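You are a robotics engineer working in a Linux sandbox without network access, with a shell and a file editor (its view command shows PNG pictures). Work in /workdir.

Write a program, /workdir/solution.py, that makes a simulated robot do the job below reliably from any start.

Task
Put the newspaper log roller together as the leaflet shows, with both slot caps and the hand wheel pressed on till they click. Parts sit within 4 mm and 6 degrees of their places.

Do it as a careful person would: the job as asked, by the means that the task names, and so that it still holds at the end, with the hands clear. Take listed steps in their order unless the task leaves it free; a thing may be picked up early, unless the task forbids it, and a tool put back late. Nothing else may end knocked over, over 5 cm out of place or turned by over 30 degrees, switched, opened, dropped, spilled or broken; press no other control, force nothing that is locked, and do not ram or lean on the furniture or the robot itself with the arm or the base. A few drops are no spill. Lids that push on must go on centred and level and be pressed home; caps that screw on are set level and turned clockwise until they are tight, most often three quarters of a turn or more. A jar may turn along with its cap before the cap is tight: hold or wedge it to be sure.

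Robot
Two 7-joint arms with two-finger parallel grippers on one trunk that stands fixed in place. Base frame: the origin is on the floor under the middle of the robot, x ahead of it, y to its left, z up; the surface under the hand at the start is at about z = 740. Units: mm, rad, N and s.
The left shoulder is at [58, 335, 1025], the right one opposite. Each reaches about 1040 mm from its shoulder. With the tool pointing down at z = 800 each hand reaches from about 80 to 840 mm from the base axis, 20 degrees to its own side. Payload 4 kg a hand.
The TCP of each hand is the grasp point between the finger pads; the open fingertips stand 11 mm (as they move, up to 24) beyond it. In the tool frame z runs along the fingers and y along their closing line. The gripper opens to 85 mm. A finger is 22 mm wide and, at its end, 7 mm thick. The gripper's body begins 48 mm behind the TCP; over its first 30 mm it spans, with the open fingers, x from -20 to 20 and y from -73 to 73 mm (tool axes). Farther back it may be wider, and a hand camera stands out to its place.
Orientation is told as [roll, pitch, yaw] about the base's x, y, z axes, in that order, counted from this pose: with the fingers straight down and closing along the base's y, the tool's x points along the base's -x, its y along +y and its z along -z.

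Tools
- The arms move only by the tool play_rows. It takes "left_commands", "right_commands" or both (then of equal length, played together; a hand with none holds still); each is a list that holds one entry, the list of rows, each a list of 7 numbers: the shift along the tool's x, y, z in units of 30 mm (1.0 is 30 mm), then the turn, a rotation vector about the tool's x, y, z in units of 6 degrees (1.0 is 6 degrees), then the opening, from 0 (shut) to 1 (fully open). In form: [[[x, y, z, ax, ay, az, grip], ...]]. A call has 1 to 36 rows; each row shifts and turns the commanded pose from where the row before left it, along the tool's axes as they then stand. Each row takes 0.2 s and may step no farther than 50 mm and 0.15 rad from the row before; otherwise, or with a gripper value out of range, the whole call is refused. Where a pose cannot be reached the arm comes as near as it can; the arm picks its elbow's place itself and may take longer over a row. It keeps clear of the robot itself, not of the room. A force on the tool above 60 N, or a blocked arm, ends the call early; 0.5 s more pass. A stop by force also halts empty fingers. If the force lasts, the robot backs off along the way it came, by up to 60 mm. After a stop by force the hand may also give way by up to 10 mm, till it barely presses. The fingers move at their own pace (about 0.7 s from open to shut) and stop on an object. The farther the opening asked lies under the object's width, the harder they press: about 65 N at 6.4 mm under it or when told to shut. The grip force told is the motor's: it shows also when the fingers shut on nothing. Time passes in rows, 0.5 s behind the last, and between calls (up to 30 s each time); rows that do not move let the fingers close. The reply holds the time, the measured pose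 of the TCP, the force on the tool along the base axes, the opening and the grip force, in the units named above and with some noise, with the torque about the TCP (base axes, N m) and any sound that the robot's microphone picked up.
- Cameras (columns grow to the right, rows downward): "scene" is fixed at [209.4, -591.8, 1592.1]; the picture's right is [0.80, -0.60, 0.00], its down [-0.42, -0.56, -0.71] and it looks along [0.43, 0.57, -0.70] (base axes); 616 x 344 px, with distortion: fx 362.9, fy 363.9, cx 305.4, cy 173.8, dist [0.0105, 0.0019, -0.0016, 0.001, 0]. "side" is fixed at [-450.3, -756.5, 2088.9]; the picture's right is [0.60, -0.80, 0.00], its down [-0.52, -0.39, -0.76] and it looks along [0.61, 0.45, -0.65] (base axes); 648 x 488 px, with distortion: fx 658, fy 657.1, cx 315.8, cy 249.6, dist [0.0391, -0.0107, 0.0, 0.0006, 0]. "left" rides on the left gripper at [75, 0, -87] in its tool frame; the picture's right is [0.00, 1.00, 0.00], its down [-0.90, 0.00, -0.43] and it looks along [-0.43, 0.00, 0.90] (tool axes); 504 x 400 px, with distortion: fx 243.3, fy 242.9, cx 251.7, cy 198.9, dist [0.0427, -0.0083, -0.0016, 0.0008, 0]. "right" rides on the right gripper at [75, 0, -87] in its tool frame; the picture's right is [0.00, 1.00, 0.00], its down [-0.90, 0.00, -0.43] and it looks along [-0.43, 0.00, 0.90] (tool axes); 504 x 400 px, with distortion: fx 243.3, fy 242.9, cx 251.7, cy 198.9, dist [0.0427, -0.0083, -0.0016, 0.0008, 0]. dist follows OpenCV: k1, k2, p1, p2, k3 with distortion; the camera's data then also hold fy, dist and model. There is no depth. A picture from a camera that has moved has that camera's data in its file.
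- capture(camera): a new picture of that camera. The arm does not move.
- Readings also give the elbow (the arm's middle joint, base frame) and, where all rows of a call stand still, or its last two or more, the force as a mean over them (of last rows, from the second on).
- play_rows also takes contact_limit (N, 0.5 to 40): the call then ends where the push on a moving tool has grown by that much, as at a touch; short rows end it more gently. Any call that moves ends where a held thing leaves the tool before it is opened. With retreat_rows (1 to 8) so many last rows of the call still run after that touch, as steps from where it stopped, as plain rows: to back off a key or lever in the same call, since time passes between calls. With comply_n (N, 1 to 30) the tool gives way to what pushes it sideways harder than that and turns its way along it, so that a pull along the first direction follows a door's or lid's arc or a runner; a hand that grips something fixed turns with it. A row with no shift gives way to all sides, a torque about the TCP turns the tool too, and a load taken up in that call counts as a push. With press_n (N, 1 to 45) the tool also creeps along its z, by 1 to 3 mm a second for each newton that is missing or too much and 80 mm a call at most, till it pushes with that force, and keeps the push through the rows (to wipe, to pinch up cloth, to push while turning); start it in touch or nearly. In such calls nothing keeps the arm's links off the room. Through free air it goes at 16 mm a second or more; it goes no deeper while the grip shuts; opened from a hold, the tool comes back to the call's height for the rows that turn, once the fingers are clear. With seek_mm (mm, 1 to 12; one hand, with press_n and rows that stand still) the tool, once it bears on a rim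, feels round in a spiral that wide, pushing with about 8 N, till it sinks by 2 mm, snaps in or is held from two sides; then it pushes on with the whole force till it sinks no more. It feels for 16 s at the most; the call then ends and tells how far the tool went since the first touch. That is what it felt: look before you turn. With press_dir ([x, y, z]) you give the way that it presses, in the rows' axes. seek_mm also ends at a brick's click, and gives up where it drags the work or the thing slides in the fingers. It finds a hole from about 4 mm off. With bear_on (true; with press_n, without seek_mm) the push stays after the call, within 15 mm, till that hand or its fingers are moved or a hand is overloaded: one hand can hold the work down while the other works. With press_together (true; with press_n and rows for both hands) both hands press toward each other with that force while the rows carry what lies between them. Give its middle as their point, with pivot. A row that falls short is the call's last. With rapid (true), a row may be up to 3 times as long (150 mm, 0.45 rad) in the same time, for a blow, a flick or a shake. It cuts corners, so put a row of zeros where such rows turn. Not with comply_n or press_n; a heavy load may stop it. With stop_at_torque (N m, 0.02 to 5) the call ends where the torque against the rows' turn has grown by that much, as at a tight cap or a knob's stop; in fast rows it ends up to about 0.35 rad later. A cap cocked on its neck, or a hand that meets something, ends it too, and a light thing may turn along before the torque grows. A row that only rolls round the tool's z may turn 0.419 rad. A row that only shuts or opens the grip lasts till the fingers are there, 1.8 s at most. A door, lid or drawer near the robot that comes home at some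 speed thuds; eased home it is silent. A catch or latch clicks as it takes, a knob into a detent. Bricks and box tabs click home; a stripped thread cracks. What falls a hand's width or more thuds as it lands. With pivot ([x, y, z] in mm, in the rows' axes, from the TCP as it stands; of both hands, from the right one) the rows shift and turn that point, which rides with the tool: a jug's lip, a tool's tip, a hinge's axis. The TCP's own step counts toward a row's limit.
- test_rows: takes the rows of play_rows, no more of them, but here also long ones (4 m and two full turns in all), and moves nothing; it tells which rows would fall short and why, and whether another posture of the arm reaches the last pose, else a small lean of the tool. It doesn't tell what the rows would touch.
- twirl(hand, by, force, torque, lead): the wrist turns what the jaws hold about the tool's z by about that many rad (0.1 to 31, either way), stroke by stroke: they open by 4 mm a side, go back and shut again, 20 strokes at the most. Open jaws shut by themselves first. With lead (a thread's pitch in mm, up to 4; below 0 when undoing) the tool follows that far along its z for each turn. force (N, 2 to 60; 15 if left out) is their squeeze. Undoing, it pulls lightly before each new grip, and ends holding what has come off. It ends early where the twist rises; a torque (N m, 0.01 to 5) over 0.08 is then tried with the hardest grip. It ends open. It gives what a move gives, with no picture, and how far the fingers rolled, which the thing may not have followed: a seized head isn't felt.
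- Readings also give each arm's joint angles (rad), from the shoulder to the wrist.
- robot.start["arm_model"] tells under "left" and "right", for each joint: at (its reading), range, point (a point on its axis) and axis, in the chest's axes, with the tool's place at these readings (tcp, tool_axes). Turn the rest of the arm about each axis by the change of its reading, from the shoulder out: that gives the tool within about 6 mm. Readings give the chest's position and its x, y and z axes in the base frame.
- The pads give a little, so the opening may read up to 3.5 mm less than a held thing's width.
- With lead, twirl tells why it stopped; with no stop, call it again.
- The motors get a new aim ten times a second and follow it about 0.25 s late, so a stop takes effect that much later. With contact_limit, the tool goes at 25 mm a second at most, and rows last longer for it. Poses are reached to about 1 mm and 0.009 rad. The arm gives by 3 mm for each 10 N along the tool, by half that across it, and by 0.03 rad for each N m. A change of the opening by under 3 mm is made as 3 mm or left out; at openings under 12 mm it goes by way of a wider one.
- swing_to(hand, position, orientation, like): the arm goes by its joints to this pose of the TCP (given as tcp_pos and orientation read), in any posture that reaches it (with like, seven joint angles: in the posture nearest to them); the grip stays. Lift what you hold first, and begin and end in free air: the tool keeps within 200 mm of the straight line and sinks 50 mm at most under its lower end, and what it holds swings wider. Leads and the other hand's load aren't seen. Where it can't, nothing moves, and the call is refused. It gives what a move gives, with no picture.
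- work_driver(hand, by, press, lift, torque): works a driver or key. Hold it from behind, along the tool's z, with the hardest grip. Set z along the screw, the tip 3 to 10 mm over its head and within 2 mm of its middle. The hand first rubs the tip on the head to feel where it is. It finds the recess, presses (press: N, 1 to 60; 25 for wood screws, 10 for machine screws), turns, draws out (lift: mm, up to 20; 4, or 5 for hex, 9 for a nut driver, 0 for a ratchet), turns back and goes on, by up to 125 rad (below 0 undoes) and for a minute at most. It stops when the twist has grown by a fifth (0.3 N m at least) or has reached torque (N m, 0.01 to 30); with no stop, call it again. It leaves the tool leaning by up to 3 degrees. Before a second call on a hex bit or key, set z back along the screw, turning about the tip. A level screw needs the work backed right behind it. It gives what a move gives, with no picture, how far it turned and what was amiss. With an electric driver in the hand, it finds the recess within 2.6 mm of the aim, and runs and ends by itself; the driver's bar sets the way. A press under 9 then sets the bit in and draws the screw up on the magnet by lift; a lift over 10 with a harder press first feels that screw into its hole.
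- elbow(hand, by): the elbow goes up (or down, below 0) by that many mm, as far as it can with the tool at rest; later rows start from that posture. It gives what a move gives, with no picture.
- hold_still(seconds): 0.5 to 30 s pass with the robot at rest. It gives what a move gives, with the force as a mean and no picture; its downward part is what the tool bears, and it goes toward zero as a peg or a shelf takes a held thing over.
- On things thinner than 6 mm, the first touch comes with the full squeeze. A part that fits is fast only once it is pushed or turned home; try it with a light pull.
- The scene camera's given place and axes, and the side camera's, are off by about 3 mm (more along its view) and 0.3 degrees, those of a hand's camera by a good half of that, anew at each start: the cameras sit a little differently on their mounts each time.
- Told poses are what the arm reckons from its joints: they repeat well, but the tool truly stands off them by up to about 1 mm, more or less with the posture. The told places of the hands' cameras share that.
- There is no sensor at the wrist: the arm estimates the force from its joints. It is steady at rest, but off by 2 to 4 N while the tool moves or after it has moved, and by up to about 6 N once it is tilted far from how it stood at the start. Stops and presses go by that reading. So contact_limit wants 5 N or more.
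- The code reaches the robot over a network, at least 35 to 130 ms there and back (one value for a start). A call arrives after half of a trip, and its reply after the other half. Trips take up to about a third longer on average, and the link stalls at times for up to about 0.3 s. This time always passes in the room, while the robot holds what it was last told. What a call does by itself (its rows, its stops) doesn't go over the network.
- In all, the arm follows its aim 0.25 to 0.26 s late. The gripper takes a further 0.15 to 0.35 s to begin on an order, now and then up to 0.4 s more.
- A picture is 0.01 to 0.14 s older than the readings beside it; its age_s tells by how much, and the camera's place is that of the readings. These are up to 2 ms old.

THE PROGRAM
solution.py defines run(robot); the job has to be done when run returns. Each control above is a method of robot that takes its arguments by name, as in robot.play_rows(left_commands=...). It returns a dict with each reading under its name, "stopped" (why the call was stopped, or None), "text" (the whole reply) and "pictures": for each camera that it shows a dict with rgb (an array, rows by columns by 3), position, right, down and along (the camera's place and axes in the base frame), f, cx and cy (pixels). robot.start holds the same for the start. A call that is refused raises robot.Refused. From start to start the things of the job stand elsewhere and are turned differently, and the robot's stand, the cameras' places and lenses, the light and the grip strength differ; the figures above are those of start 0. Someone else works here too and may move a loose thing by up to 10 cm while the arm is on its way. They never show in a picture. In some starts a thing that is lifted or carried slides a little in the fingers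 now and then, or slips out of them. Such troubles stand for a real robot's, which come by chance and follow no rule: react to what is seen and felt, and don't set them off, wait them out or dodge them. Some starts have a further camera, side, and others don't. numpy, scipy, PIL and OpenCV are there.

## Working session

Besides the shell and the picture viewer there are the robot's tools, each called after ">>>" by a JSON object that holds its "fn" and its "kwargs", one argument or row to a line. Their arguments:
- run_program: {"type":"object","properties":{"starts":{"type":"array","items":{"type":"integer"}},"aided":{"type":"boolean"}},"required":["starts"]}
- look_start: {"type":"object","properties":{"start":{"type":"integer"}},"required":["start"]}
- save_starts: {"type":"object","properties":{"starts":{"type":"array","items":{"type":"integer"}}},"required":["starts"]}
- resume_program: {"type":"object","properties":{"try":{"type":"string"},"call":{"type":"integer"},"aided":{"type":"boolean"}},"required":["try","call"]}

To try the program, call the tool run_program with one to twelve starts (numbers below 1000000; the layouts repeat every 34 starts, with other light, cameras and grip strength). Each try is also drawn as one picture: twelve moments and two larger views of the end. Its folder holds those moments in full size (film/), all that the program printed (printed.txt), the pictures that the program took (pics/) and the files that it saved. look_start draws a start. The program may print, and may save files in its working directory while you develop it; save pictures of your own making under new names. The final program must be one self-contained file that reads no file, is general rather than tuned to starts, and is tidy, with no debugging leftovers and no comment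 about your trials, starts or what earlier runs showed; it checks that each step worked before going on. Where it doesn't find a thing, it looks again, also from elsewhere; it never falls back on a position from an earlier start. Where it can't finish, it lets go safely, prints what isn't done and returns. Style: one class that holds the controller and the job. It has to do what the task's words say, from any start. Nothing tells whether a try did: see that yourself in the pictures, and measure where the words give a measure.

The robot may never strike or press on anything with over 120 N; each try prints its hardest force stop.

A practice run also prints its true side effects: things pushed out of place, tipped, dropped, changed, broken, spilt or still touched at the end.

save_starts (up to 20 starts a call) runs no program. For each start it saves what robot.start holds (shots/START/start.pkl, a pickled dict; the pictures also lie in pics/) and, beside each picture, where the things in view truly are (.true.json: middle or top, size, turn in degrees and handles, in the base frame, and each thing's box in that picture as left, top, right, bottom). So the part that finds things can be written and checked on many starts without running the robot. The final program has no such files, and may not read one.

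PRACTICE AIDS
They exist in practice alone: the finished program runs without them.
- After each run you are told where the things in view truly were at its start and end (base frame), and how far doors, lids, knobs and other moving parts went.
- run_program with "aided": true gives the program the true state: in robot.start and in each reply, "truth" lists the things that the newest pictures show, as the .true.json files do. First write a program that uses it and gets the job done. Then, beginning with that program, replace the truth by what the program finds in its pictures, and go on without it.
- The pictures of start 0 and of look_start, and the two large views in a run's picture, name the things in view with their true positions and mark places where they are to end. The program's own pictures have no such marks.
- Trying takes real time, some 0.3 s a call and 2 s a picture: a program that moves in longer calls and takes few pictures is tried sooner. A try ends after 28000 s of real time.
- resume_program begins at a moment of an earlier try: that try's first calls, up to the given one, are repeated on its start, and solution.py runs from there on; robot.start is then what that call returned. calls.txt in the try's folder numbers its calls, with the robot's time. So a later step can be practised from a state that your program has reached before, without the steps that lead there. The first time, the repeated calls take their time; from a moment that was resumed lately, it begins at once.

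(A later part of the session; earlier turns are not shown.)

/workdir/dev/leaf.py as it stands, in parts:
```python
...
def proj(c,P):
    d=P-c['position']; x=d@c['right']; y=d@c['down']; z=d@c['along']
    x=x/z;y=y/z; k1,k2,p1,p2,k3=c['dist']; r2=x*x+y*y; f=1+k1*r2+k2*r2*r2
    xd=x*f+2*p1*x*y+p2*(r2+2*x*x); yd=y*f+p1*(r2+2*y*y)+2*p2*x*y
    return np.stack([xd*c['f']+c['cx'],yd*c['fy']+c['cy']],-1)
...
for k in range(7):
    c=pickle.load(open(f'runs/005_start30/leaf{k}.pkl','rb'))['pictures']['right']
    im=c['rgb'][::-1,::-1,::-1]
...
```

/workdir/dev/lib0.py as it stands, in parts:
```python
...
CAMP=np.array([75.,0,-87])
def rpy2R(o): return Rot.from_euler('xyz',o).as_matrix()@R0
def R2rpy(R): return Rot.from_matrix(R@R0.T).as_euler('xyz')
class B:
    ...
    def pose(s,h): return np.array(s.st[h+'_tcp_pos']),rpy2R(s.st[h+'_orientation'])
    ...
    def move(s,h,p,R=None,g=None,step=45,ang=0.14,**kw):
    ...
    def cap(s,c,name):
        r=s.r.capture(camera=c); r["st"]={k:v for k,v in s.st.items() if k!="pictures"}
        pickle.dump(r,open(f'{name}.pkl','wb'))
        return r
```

View /workdir/view/leaf0.png

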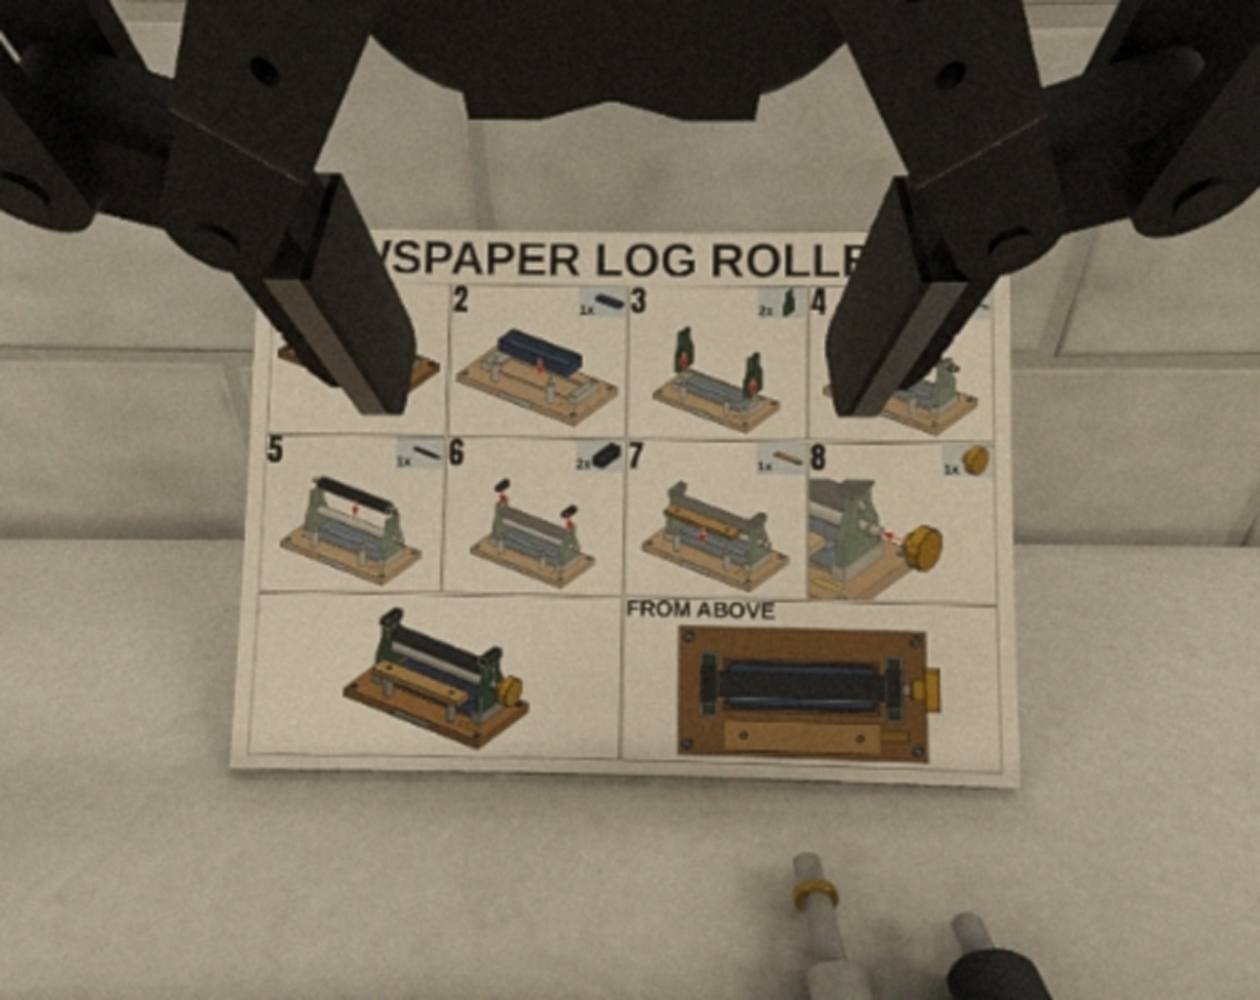

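View /workdir/view/leaf2.png

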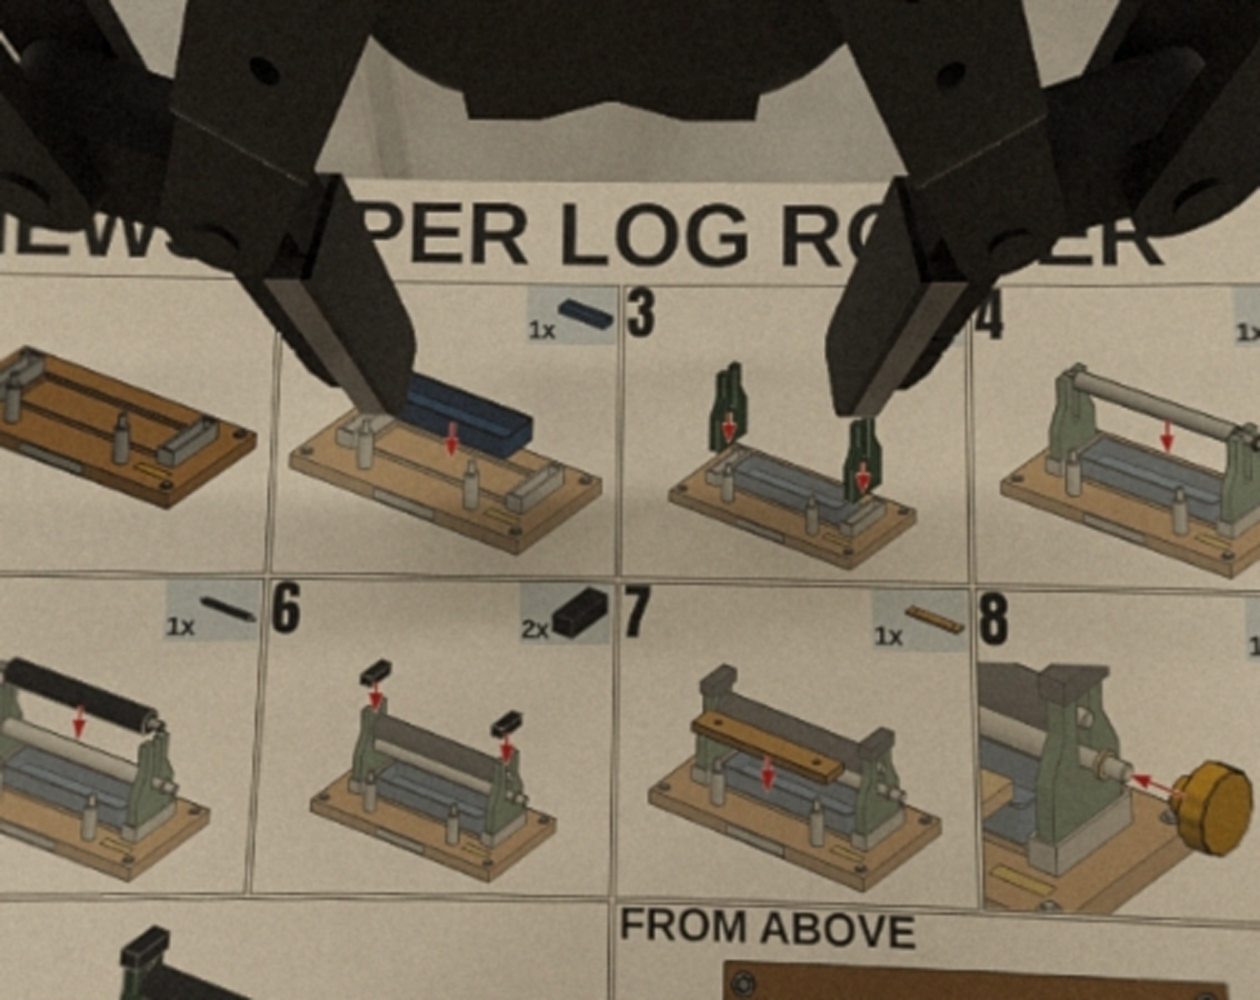

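View /workdir/view/leaf6.png

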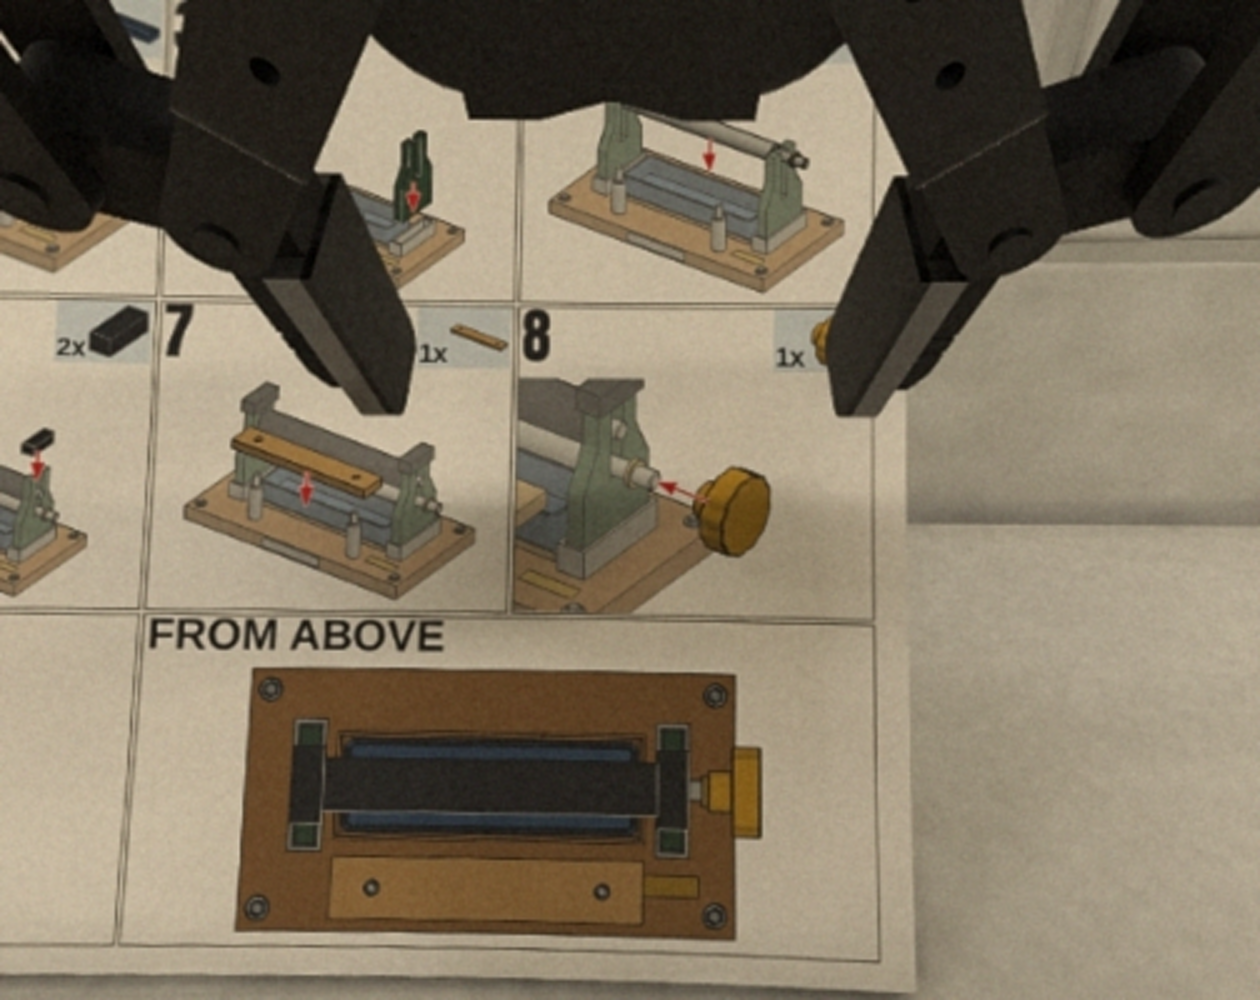

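View /workdir/view/leaf1.png

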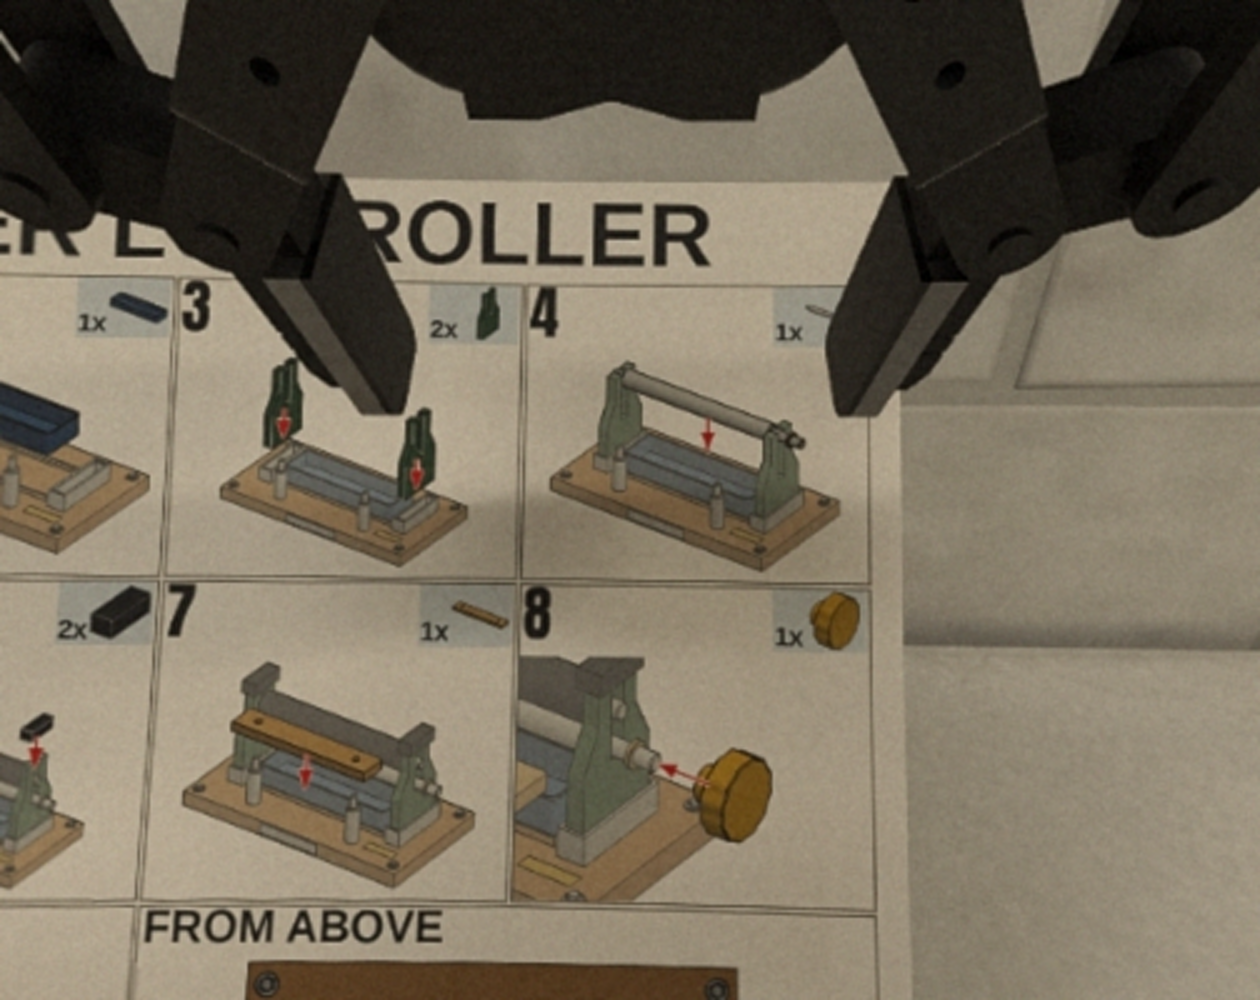

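View /workdir/runs/005_start30/film.png

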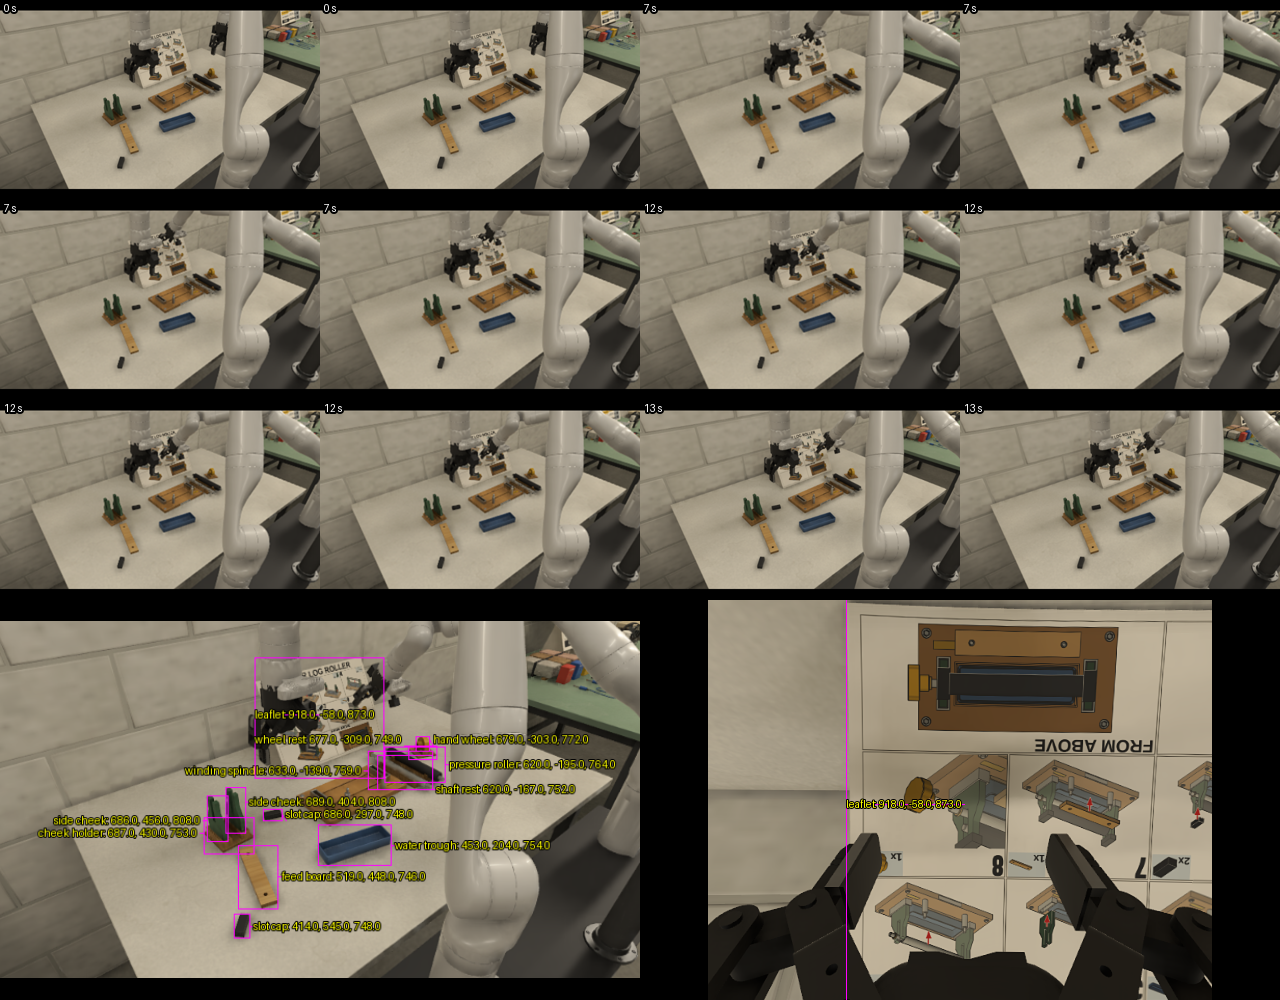

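```bash
cd /workdir; cat > dev/cam.py <<'E'
import pickle, numpy as np, cv2
def proj(c,P):
    d=np.asarray(P,float)-c['position']; x=d@c['right']; y=d@c['down']; z=d@c['along']
    x=x/z;y=y/z; k1,k2,p1,p2,k3=c['dist']; r2=x*x+y*y; f=1+k1*r2+k2*r2*r2
    xd=x*f+2*p1*x*y+p2*(r2+2*x*x); yd=y*f+p1*(r2+2*y*y)+2*p2*x*y
    return np.stack([xd*c['f']+c['cx'],yd*c['fy']+c['cy']],-1)
def ray(c,uv):
    K=np.array([[c['f'],0,c['cx']],[0,c['fy'],c['cy']],[0,0,1]])
    n=cv2.undistortPoints(np.array(uv,float).reshape(-1,1,2),K,np.array(c['dist'],float)).reshape(-1,2)
    d=n[:,:1]*c['right']+n[:,1:]*c['down']+c['along']
    return d/np.linalg.norm(d,axis=1,keepdims=True)
def onz(c,uv,z):
    d=ray(c,uv); return c['position']+d*((z-c['position'][2])/d[:,2:])
def plane_view(c,o,ex,ey,xr,yr,s):
    "image of plane; columns along ex, rows along -ey; s px per mm"
    X,Y=np.meshgrid(np.arange(xr[0],xr[1],1/s),np.arange(yr[1],yr[0],-1/s))
    P=np.asarray(o,float)+X[...,None]*np.asarray(ex,float)+Y[...,None]*np.asarray(ey,float)
    uv=proj(c,P).astype(np.float32)
    return cv2.remap(c['rgb'][...,::-1].copy(),uv[...,0],uv[...,1],cv2.INTER_CUBIC)
def grid(im,xr,yr,s,st=10,gain=1.3):
    im=np.clip(im.astype(float)*gain,0,255).astype(np.uint8); o=im.copy()
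    for x in range(int(np.ceil(xr[0]/st))*st,int(xr[1]),st):
        u=int(round((x-xr[0])*s)); cv2.line(o,(u,0),(u,im.shape[0]),(255,255,0),1)
    for y in range(int(np.ceil(yr[0]/st))*st,int(yr[1]),st):
        v=int(round((yr[1]-y)*s)); cv2.line(o,(0,v),(im.shape[1],v),(255,255,0),1)
    im=cv2.addWeighted(im,.75,o,.25,0)
    for x in range(int(np.ceil(xr[0]/st))*st,int(xr[1]),st):
        if st*s>=30 or x%(2*st)==0: cv2.putText(im,str(x),(int((x-xr[0])*s)-8,12),0,.38,(0,0,255),1)
    for y in range(int(np.ceil(yr[0]/st))*st,int(yr[1]),st):
        cv2.putText(im,str(y),(0,int((yr[1]-y)*s)+4),0,.38,(0,0,255),1)
    return im
def load(f):
    d=pickle.load(open(f,'rb')); return list(d['pictures'].values())[0]
E
cat > dev/t1.py <<'E'
from cam import *
d=pickle.load(open('shots/30/start.pkl','rb'))
ims=[grid(plane_view(d['pictures'][k],[0,0,750],[0,-1,0],[1,0,0],(-700,500),(300,950),1),(-700,500),(300,950),1,50) for k in ('left','right')]
cv2.imwrite('view/a.png',np.vstack(ims))
E
PYTHONPATH=dev python3 dev/t1.py
```

```text
Traceback (most recent call last):
  File "/workdir/dev/t1.py", line 1, in <module>
    from cam import *
  File "/workdir/dev/cam.py", line 1, in <module>
    import pickle, numpy as np, cv2
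ModuleNotFoundError: No module named 'cv2'
```

View /workdir/view/a.png

```text
The path /workdir/view/a.png does not exist. Please provide a valid path.
```

```bash
cd /workdir; echo $PYTHONPATH; python3 dev/t1.py
```

```text
(no output)
```

View /workdir/view/a.png

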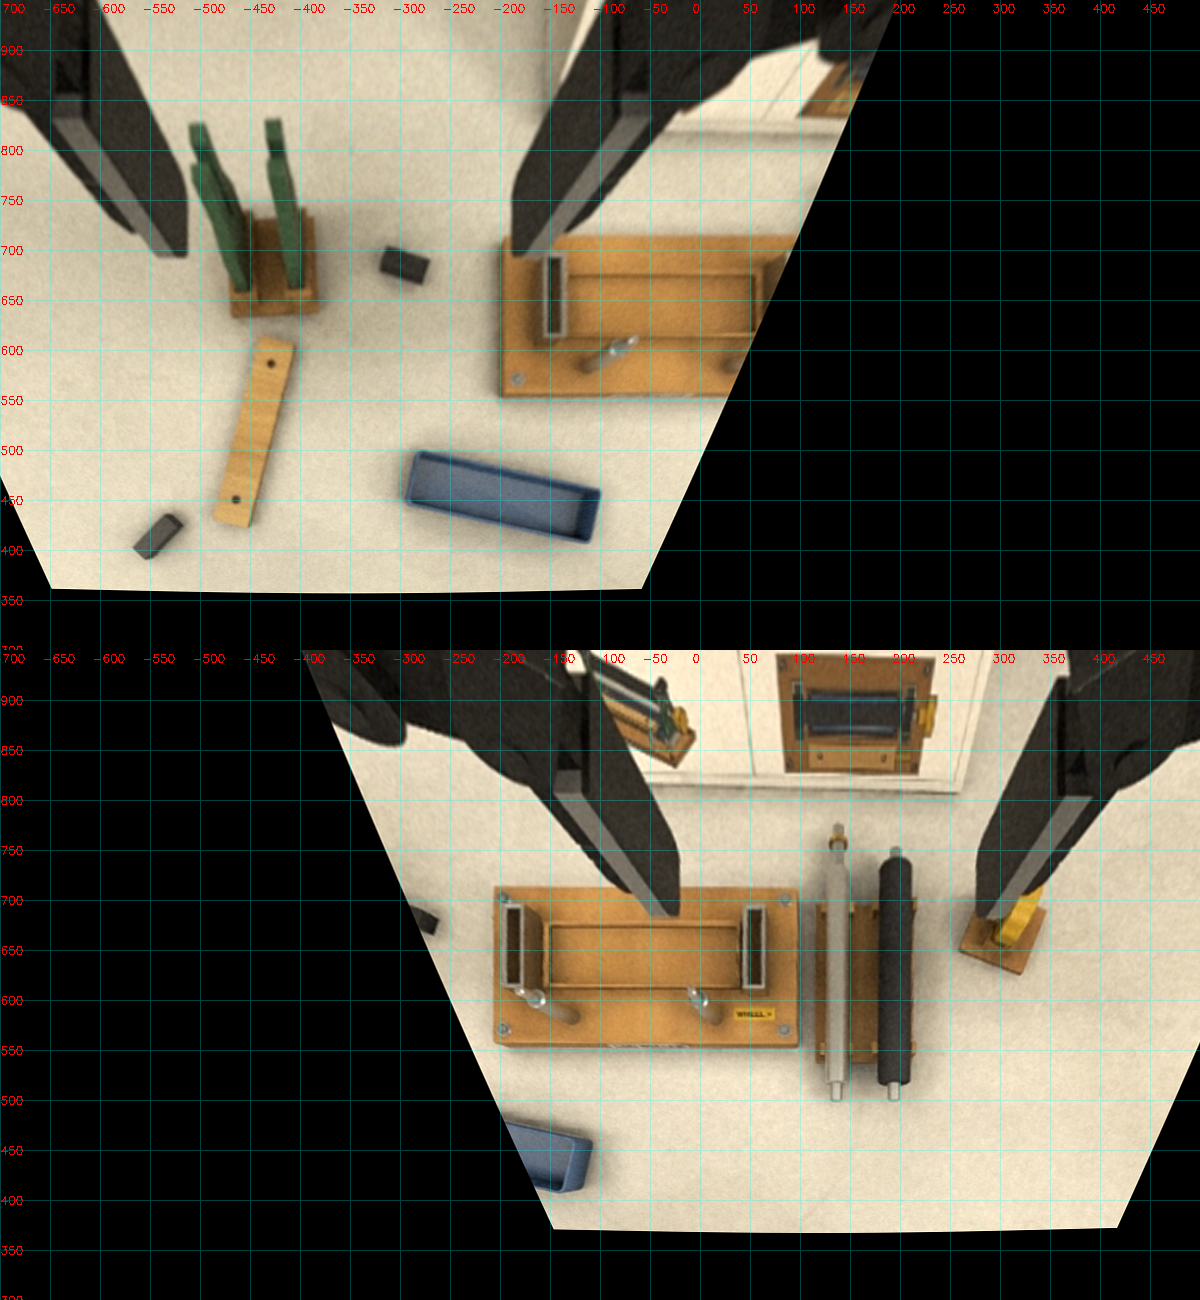

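```bash
cd /workdir; cat > dev/e2.py <<'E'
def look(b,h,name,tgt,dist,yaw,tilt,via=None):
    # tilt: tool leans so that it looks away from the camera side
    R=Rot.from_euler('z',yaw,degrees=True).as_matrix()@rpy2R([0,-np.radians(tilt),0])
    d=R@np.array([-np.sin(np.radians(14)),0,np.cos(np.radians(14))])
    cp=np.array(tgt,float)-d*dist
    p=cp-R@CAMP
    q,Q=b.pose(h)
    if via: b.move(h,[q[0],q[1],via],Q); 
    try:
        top=np.array([p[0],p[1],max(p[2],via or 0)])
        b.st=b.r.swing_to(hand=h,position=[float(x) for x in top],orientation=[float(x) for x in R2rpy(R)])
    except b.r.Refused as e:
        print(name,'refused',e); return
    b.move(h,p,R)
    b.cap(h,name)
def run(robot):
    b=B(robot)
    b.move('left',[450,500,1080])
    h='right'
    V=960
    look(b,h,'base_top',[635,52,770],260,0,-14,V)
    look(b,h,'base_top2',[635,52,770],260,90,-14,V)
    look(b,h,'base_top3',[635,52,770],260,180,-14,V)
    look(b,h,'sockR_top',[650,-55,775],170,0,-14,V)
    look(b,h,'sockL_top',[650,160,775],170,0,-14,V)
    look(b,h,'base_front',[600,52,780],270,0,45,V)
    look(b,h,'peg_front',[585,-15,790],160,0,45,V)
    look(b,h,'base_right',[635,-40,780],230,90,35,V)
    look(b,h,'sh_top',[630,-165,770],240,90,-14,V)
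    look(b,h,'sh_top_far',[730,-160,770],165,90,-14,V)
    look(b,h,'sh_top_near',[530,-160,770],165,90,-14,V)
    look(b,h,'sh_end',[520,-165,765],190,0,40,V)
    look(b,h,'wh_top',[679,-303,775],170,-21,-14,V)
    look(b,h,'wh_front',[679,-303,775],170,-21,40,V)
    look(b,h,'wh_back',[679,-303,775],170,69,40,V)
    look(b,h,'wh_hub',[679,-303,775],180,-111,35,V)
    b.move(h,[b.pose(h)[0][0],b.pose(h)[0][1],1000])
    b.st=robot.swing_to(hand=h,position=[450,-400,1050],orientation=[0,0,1.57])
    h='left'; V=1000
    look(b,h,'ch_side',[686,456,815],190,-87,50,V)
    look(b,h,'ch_top',[687,430,868],150,-87,-14,V)
    look(b,h,'ch_front',[687,430,815],200,3,40,V)
    look(b,h,'cap_top',[414,545,756],145,-44,-14,V)
    look(b,h,'cap_side',[414,545,748],150,-134,35,V)
    look(b,h,'board_top',[519,448,752],180,-104,-14,V)
    look(b,h,'tr_top',[453,204,760],180,-13,-14,V)
    look(b,h,'tr_side',[453,204,760],180,-13,35,V)
E
cat dev/lib0.py dev/e2.py > solution.py
cat > dev/t2.py <<'E'
from cam import *
rows=[]
ims=[]
for s in range(34):
    d=pickle.load(open(f'shots/{s}/start.pkl','rb'))
    ims.append(cv2.resize(d['pictures']['right']['rgb'][::-1,::-1,::-1],None,fx=.5,fy=.5,interpolation=cv2.INTER_AREA))
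ims+= [ims[0]*0]*2
cv2.imwrite('view/a.png',np.vstack([np.hstack(ims[i:i+6]) for i in range(0,36,6)]))
E
python3 dev/t2.py
```

```text
(no output)
```

>>> {"fn": "run_program", "kwargs": {
  "starts": [30],
  "aided": true
}}

```text
start 30: the program ran to its end; ended at 131 s after 83 calls; force stops 0; side effects: none; picture: runs/006_start30/film.png
truly, at the start (base frame, mm): side cheek middle [686.0, 456.0, 808.0], turned -87.0 degrees; side cheek middle [689.0, 404.0, 808.0], turned -87.0 degrees; water trough middle [453.0, 204.0, 754.0], turned -103.0 degrees; feed board middle [519.0, 448.0, 746.0], turned 166.0 degrees; winding spindle middle [633.0, -139.0, 759.0], turned -90.0 degrees; pressure roller middle [620.0, -195.0, 764.0], turned -90.0 degrees; slot cap middle [414.0, 545.0, 748.0], turned 46.0 degrees; slot cap middle [686.0, 297.0, 748.0], turned -18.0 degrees; hand wheel middle [679.0, -303.0, 772.0], turned -21.0 degrees; shaft rest middle [620.0, -167.0, 752.0], turned -90.0 degrees; cheek holder middle [687.0, 430.0, 753.0], turned -87.0 degrees; wheel rest middle [677.0, -309.0, 749.0], turned -111.0 degrees; leaflet middle [918.0, -58.0, 873.0], turned -91.0 degrees
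truly, at the end (base frame, mm): side cheek middle [686.0, 456.0, 808.0], turned -87.0 degrees; side cheek middle [689.0, 404.0, 808.0], turned -87.0 degrees; water trough middle [453.0, 204.0, 754.0], turned -103.0 degrees; feed board middle [519.0, 448.0, 746.0], turned 166.0 degrees; winding spindle middle [633.0, -139.0, 759.0], turned -90.0 degrees; pressure roller middle [620.0, -195.0, 764.0], turned -90.0 degrees; slot cap middle [414.0, 545.0, 748.0], turned 46.0 degrees; slot cap middle [686.0, 297.0, 748.0], turned -18.0 degrees; hand wheel middle [679.0, -303.0, 772.0], turned -21.0 degrees; cheek holder middle [687.0, 430.0, 753.0], turned -87.0 degrees; wheel rest middle [677.0, -309.0, 749.0], turned -111.0 degrees; shaft rest middle [620.0, -167.0, 752.0], turned -90.0 degrees
]
wh_hub refused it found no way there; nothing moved
move right [ 669.9 -324.5 1000. ] err [-0.6  0.2 -0.3] [ 0.1 -0.  -0.1] F [1.5, -0.9, -0.3] w 85.2 q [-0.421, 0.719, -0.192, 1.206, 2.539, -1.229, 1.689]
move left [ 450.   499.8 1000. ] err [-0.7  1.1  0.2] [-0.1  0.1 -0. ] F [0.6, -0.9, 0.8] w 85.2 q [0.349, 0.489, 1.159, 1.651, -0.463, 1.311, -2.251]
ch_side refused it found no way there; nothing moved
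move left [ 449.3  500.9 1000. ] err [ 0.9 -0.8  0. ] [ 0.1 -0.1  0. ] F [0.1, -0.9, -0.2] w 85.2 q [0.351, 0.489, 1.159, 1.651, -0.463, 1.309, -2.253]
move left [689.7 378.3 915.4] err [ 0.5 -0.2  1.5] [ 0.1 -0.3 -0.3] F [-1.6, 0.5, -0.3] w 85.2 q [0.15, 0.895, 0.276, 0.92, 0.033, 1.347, -1.6]
move left [ 690.2  378.1 1000. ] err [-0.3 -0.5 -0.6] [-0.1  0.4 -0.1] F [0.0, 1.6, -1.6] w 85.2 q [0.133, 0.864, 0.283, 0.71, 0.03, 1.585, -1.562]
move left [638.6 427.5 914.1] err [-0.   0.  -0.4] [-0.1  0.   0.2] F [0.7, 0.0, -3.9] w 85.2 q [-0.133, 0.482, 0.129, 1.997, -1.733, 0.171, -1.299]
move left [ 638.6  427.5 1000. ] err [-0.3 -0.4  0.9] [0. 0. 0.] F [0.1, 0.7, -0.9] w 85.2 q [0.206, 0.354, 0.572, 1.888, -0.953, 0.403, -2.136]
move left [451.2 509.1 798.4] err [ 0.5 -0.5 -0.4] [ 0.1 -0.  -0. ] F [-0.6, 2.2, -0.7] w 85.2 q [0.072, 0.747, 0.538, 1.799, -0.188, 0.787, -1.871]
move left [ 451.7  508.6 1000. ] err [-0.4  0.7  0.3] [-0.1 -0.2 -0. ] F [-0.8, 3.1, -2.2] w 85.2 q [0.157, 0.452, 0.661, 1.538, -0.044, 1.318, -1.895]
move left [415.3 546.3 818.2] err [-1.2  0.3 -0.7] [-0.1  0.1 -0.3] F [-1.0, 0.9, 0.1] w 85.2 q [-0.805, 0.997, -0.358, 1.278, 0.134, 1.508, -0.337]
move left [ 414.1  546.6 1000. ] err [ 0.4 -1.   0.9] [ 0.3 -0.3  0. ] F [-0.9, 1.1, -0.2] w 85.2 q [-0.808, 0.778, -0.403, 1.079, 0.075, 1.908, -0.365]
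move left [506.5 397.8 829.4] err [ 0.6  1.4 -0.4] [0.1 0.1 0.3] F [-0.6, 0.2, -1.2] w 85.2 q [0.148, 0.59, 0.204, 1.885, 0.216, 0.625, -1.485]
move left [ 507.1  399.2 1000. ] err [-0.5 -1.3  1. ] [ 0.3 -0.1 -0.2] F [-1.3, 0.9, -2.0] w 85.2 q [0.162, 0.335, 0.206, 1.637, 0.194, 1.117, -1.377]
move left [503.4 192.4 837.4] err [ 0.5  0.6 -0.8] [-0.2 -0.   0.4] F [-1.1, -0.7, -1.3] w 85.2 q [0.782, 0.923, 0.935, 1.492, -0.667, 1.347, -2.653]
move left [ 503.9  193.  1000. ] err [-0.5 -0.9  0.2] [ 0.2 -0.1 -0.2] F [-1.4, 1.2, -1.9] w 85.2 q [0.798, 0.737, 1.038, 1.248, -0.529, 1.707, -2.754]
move left [429.1 209.5 849.8] err [ 1.8 -0.6 18.6] [ 0.1 -0.1  0.2] F [-0.3, 0.7, 1.0] w 85.2 q [-1.84, -0.923, -1.511, 2.532, -1.822, 1.059, -1.433]
```

View /workdir/view/a.png

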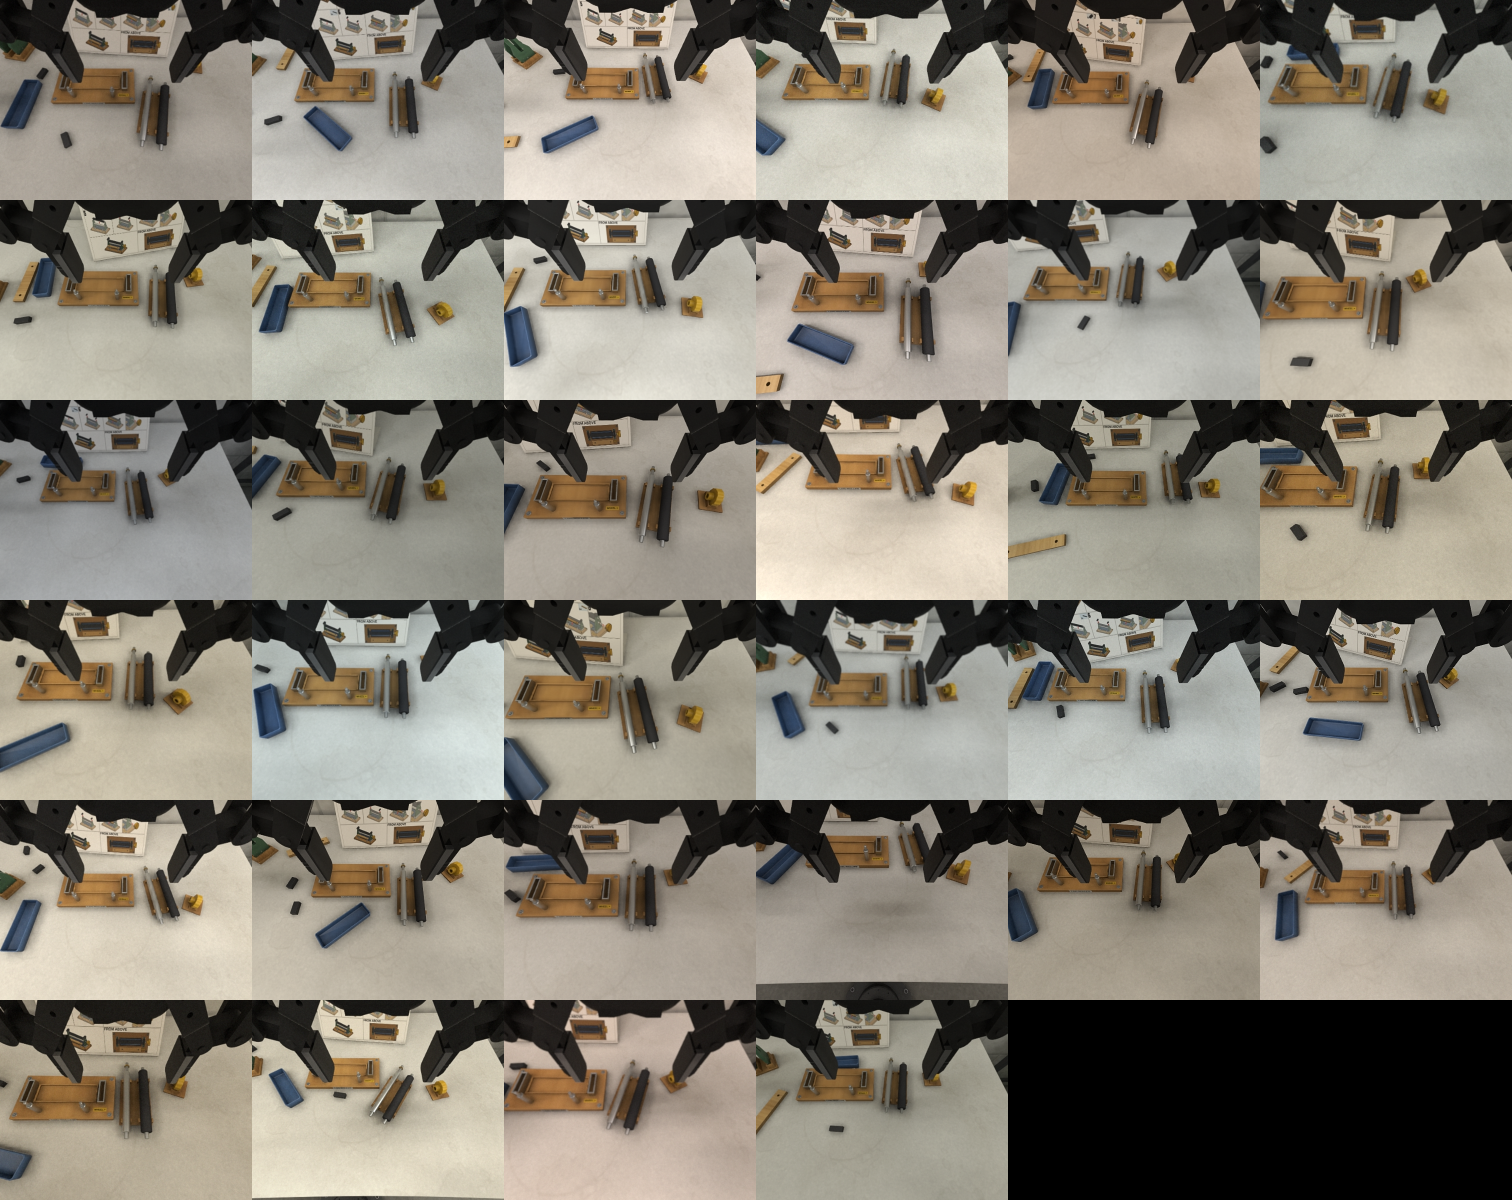

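```bash
cd /workdir; head -60 runs/006_start30/printed.txt | cut -c1-170 | grep -v "960\. \]" | head -40; cat > dev/mont.py <<'E'
import sys
from cam import *
def mont(run,names,out='view/a.png',cols=2,s=1.6,crop=(0,300),gain=1.3):
    ims=[]
    for n in names:
        c=load(f'{run}/{n}.pkl'); im=c['rgb'][crop[0]:crop[1],:,::-1][::-1,::-1]
        im=np.clip(cv2.resize(im,None,fx=s,fy=s,interpolation=cv2.INTER_CUBIC)*gain,0,255).astype(np.uint8)
        cv2.putText(im,n,(5,15),0,.5,(0,0,255),1); ims.append(im)
    while len(ims)%cols: ims.append(ims[0]*0)
    cv2.imwrite(out,np.vstack([np.hstack(ims[i:i+cols]) for i in range(0,len(ims),cols)]))
if __name__=='__main__': mont(sys.argv[1],sys.argv[3:],sys.argv[2])
E
python3 dev/mont.py runs/006_start30 view/a.png base_top sockR_top base_front peg_front base_right sh_end; python3 dev/mont.py runs/006_start30 view/b.png wh_top wh_front wh_back sh_top_far ch_top ch_front
```

```text
move left [ 450.  500. 1080.] err [-0.4 -0.1  0.6] [-0.2 -0.1 -0.1] F [-0.8, 0.9, -1.2] w 85.2 q [0.365, 0.426, 1.203, 1.456, -0.401, 1.529, -2.316]
base_top refused it found no way there; nothing moved
base_top2 refused it found no way there; nothing moved
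move right [583.3  52.  927.4] err [-0.2 -0.1  0.7] [-0.1  0.  -0.3] F [1.1, -0.5, -0.8] w 85.2 q [1.023, 0.826, 0.688, 1.148, -0.396, 1.105, -0.426]
sockR_top refused it found no way there; nothing moved
sockL_top refused it found no way there; nothing moved
move right [483.1  52.  910.6] err [-0.5  0.5  0.6] [ 0. -0.  0.] F [2.4, -0.7, 1.0] w 85.2 q [1.065, 0.593, -0.019, 1.864, 1.286, 0.717, 1.023]
move right [562.4 -15.  863.9] err [-0.2 -0.1  0.2] [0.  0.1 0. ] F [1.4, 0.2, -0.9] w 85.2 q [0.899, 0.675, 0.091, 1.93, 1.639, 0.501, 0.799]
move right [ 635.  -102.2  902.6] err [ 0.1 -0.1  0.9] [ 0.3 -0.2  0. ] F [1.1, -0.3, 1.3] w 85.2 q [0.173, 0.812, 0.169, 1.293, 2.316, -1.157, 1.908]
move right [ 630.  -113.3  907.4] err [-0.5  0.6  0.4] [-0.2  0.1  0.1] F [0.5, -0.4, 1.7] w 85.2 q [0.782, 1.014, 0.88, 0.902, 2.67, -1.51, 1.422]
sh_top_far refused it found no way there; nothing moved
move right [ 530.  -108.3  832.4] err [-0.4 -1.7 -0. ] [-0.1  0.2 -0.3] F [1.2, 0.0, 1.3] w 85.2 q [1.176, 1.272, 1.511, 1.428, 2.117, -1.504, 1.794]
move right [ 479.7 -165.   858.2] err [ 0.5  0.8 -0.3] [-0.1  0.  -0.1] F [0.9, -0.7, 2.0] w 85.2 q [0.864, 0.485, 0.286, 2.402, 2.398, 0.405, 0.133]
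wh_top refused it found no way there; nothing moved
move right [ 656.4 -294.3  856.5] err [-0.5 -0.3  0.1] [ 0.   0.3 -0. ] F [0.2, 1.3, 1.4] w 85.2 q [0.674, 0.721, 0.627, 1.936, 0.846, 0.01, 1.634]
move right [ 670.3 -325.6  856.5] err [-0.8  1.3  0.1] [-0.   0.3  0.1] F [0.9, -0.8, 2.0] w 85.2 q [-0.438, 0.899, -0.213, 1.363, 2.48, -0.965, 1.916]
wh_hub refused it found no way there; nothing moved
move right [ 669.9 -324.5 1000. ] err [-0.6  0.2 -0.3] [ 0.1 -0.  -0.1] F [1.5, -0.9, -0.3] w 85.2 q [-0.421, 0.719, -0.192, 1.206, 2.539, -1.229, 1.689]
move left [ 450.   499.8 1000. ] err [-0.7  1.1  0.2] [-0.1  0.1 -0. ] F [0.6, -0.9, 0.8] w 85.2 q [0.349, 0.489, 1.159, 1.651, -0.463, 1.311, -2.251]
ch_side refused it found no way there; nothing moved
move left [ 449.3  500.9 1000. ] err [ 0.9 -0.8  0. ] [ 0.1 -0.1  0. ] F [0.1, -0.9, -0.2] w 85.2 q [0.351, 0.489, 1.159, 1.651, -0.463, 1.309, -2.253]
move left [689.7 378.3 915.4] err [ 0.5 -0.2  1.5] [ 0.1 -0.3 -0.3] F [-1.6, 0.5, -0.3] w 85.2 q [0.15, 0.895, 0.276, 0.92, 0.033, 1.347, -1.6]
move left [ 690.2  378.1 1000. ] err [-0.3 -0.5 -0.6] [-0.1  0.4 -0.1] F [0.0, 1.6, -1.6] w 85.2 q [0.133, 0.864, 0.283, 0.71, 0.03, 1.585, -1.562]
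move left [638.6 427.5 914.1] err [-0.   0.  -0.4] [-0.1  0.   0.2] F [0.7, 0.0, -3.9] w 85.2 q [-0.133, 0.482, 0.129, 1.997, -1.733, 0.171, -1.299]
move left [ 638.6  427.5 1000. ] err [-0.3 -0.4  0.9] [0. 0. 0.] F [0.1, 0.7, -0.9] w 85.2 q [0.206, 0.354, 0.572, 1.888, -0.953, 0.403, -2.136]
move left [451.2 509.1 798.4] err [ 0.5 -0.5 -0.4] [ 0.1 -0.  -0. ] F [-0.6, 2.2, -0.7] w 85.2 q [0.072, 0.747, 0.538, 1.799, -0.188, 0.787, -1.871]
move left [ 451.7  508.6 1000. ] err [-0.4  0.7  0.3] [-0.1 -0.2 -0. ] F [-0.8, 3.1, -2.2] w 85.2 q [0.157, 0.452, 0.661, 1.538, -0.044, 1.318, -1.895]
move left [415.3 546.3 818.2] err [-1.2  0.3 -0.7] [-0.1  0.1 -0.3] F [-1.0, 0.9, 0.1] w 85.2 q [-0.805, 0.997, -0.358, 1.278, 0.134, 1.508, -0.337]
move left [ 414.1  546.6 1000. ] err [ 0.4 -1.   0.9] [ 0.3 -0.3  0. ] F [-0.9, 1.1, -0.2] w 85.2 q [-0.808, 0.778, -0.403, 1.079, 0.075, 1.908, -0.365]
move left [506.5 397.8 829.4] err [ 0.6  1.4 -0.4] [0.1 0.1 0.3] F [-0.6, 0.2, -1.2] w 85.2 q [0.148, 0.59, 0.204, 1.885, 0.216, 0.625, -1.485]
move left [ 507.1  399.2 1000. ] err [-0.5 -1.3  1. ] [ 0.3 -0.1 -0.2] F [-1.3, 0.9, -2.0] w 85.2 q [0.162, 0.335, 0.206, 1.637, 0.194, 1.117, -1.377]
move left [503.4 192.4 837.4] err [ 0.5  0.6 -0.8] [-0.2 -0.   0.4] F [-1.1, -0.7, -1.3] w 85.2 q [0.782, 0.923, 0.935, 1.492, -0.667, 1.347, -2.653]
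move left [ 503.9  193.  1000. ] err [-0.5 -0.9  0.2] [ 0.2 -0.1 -0.2] F [-1.4, 1.2, -1.9] w 85.2 q [0.798, 0.737, 1.038, 1.248, -0.529, 1.707, -2.754]
move left [429.1 209.5 849.8] err [ 1.8 -0.6 18.6] [ 0.1 -0.1  0.2] F [-0.3, 0.7, 1.0] w 85.2 q [-1.84, -0.923, -1.511, 2.532, -1.822, 1.059, -1.433]Traceback (most recent call last):
  File "/workdir/dev/mont.py", line 11, in <module>
    if __name__=='__main__': mont(sys.argv[1],sys.argv[3:],sys.argv[2])
                             ~~~~^^^^^^^^^^^^^^^^^^^^^^^^^^^^^^^^^^^^^^
  File "/workdir/dev/mont.py", line 6, in mont
    c=load(f'{run}/{n}.pkl'); im=c['rgb'][crop[0]:crop[1],:,::-1][::-1,::-1]
  File "/workdir/dev/cam.py", line 33, in load
    d=pickle.load(open(f,'rb')); return list(d['pictures'].values())[0]
                  ~~~~^^^^^^^^
FileNotFoundError: [Errno 2] No such file or directory: 'runs/006_start30/base_top.pkl'
Traceback (most recent call last):
  File "/workdir/dev/mont.py", line 11, in <module>
    if __name__=='__main__': mont(sys.argv[1],sys.argv[3:],sys.argv[2])
                             ~~~~^^^^^^^^^^^^^^^^^^^^^^^^^^^^^^^^^^^^^^
  File "/workdir/dev/mont.py", line 6, in mont
    c=load(f'{run}/{n}.pkl'); im=c['rgb'][crop[0]:crop[1],:,::-1][::-1,::-1]
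  File "/workdir/dev/cam.py", line 33, in load
    d=pickle.load(open(f,'rb')); return list(d['pictures'].values())[0]
                  ~~~~^^^^^^^^
FileNotFoundError: [Errno 2] No such file or directory: 'runs/006_start30/wh_top.pkl'
```

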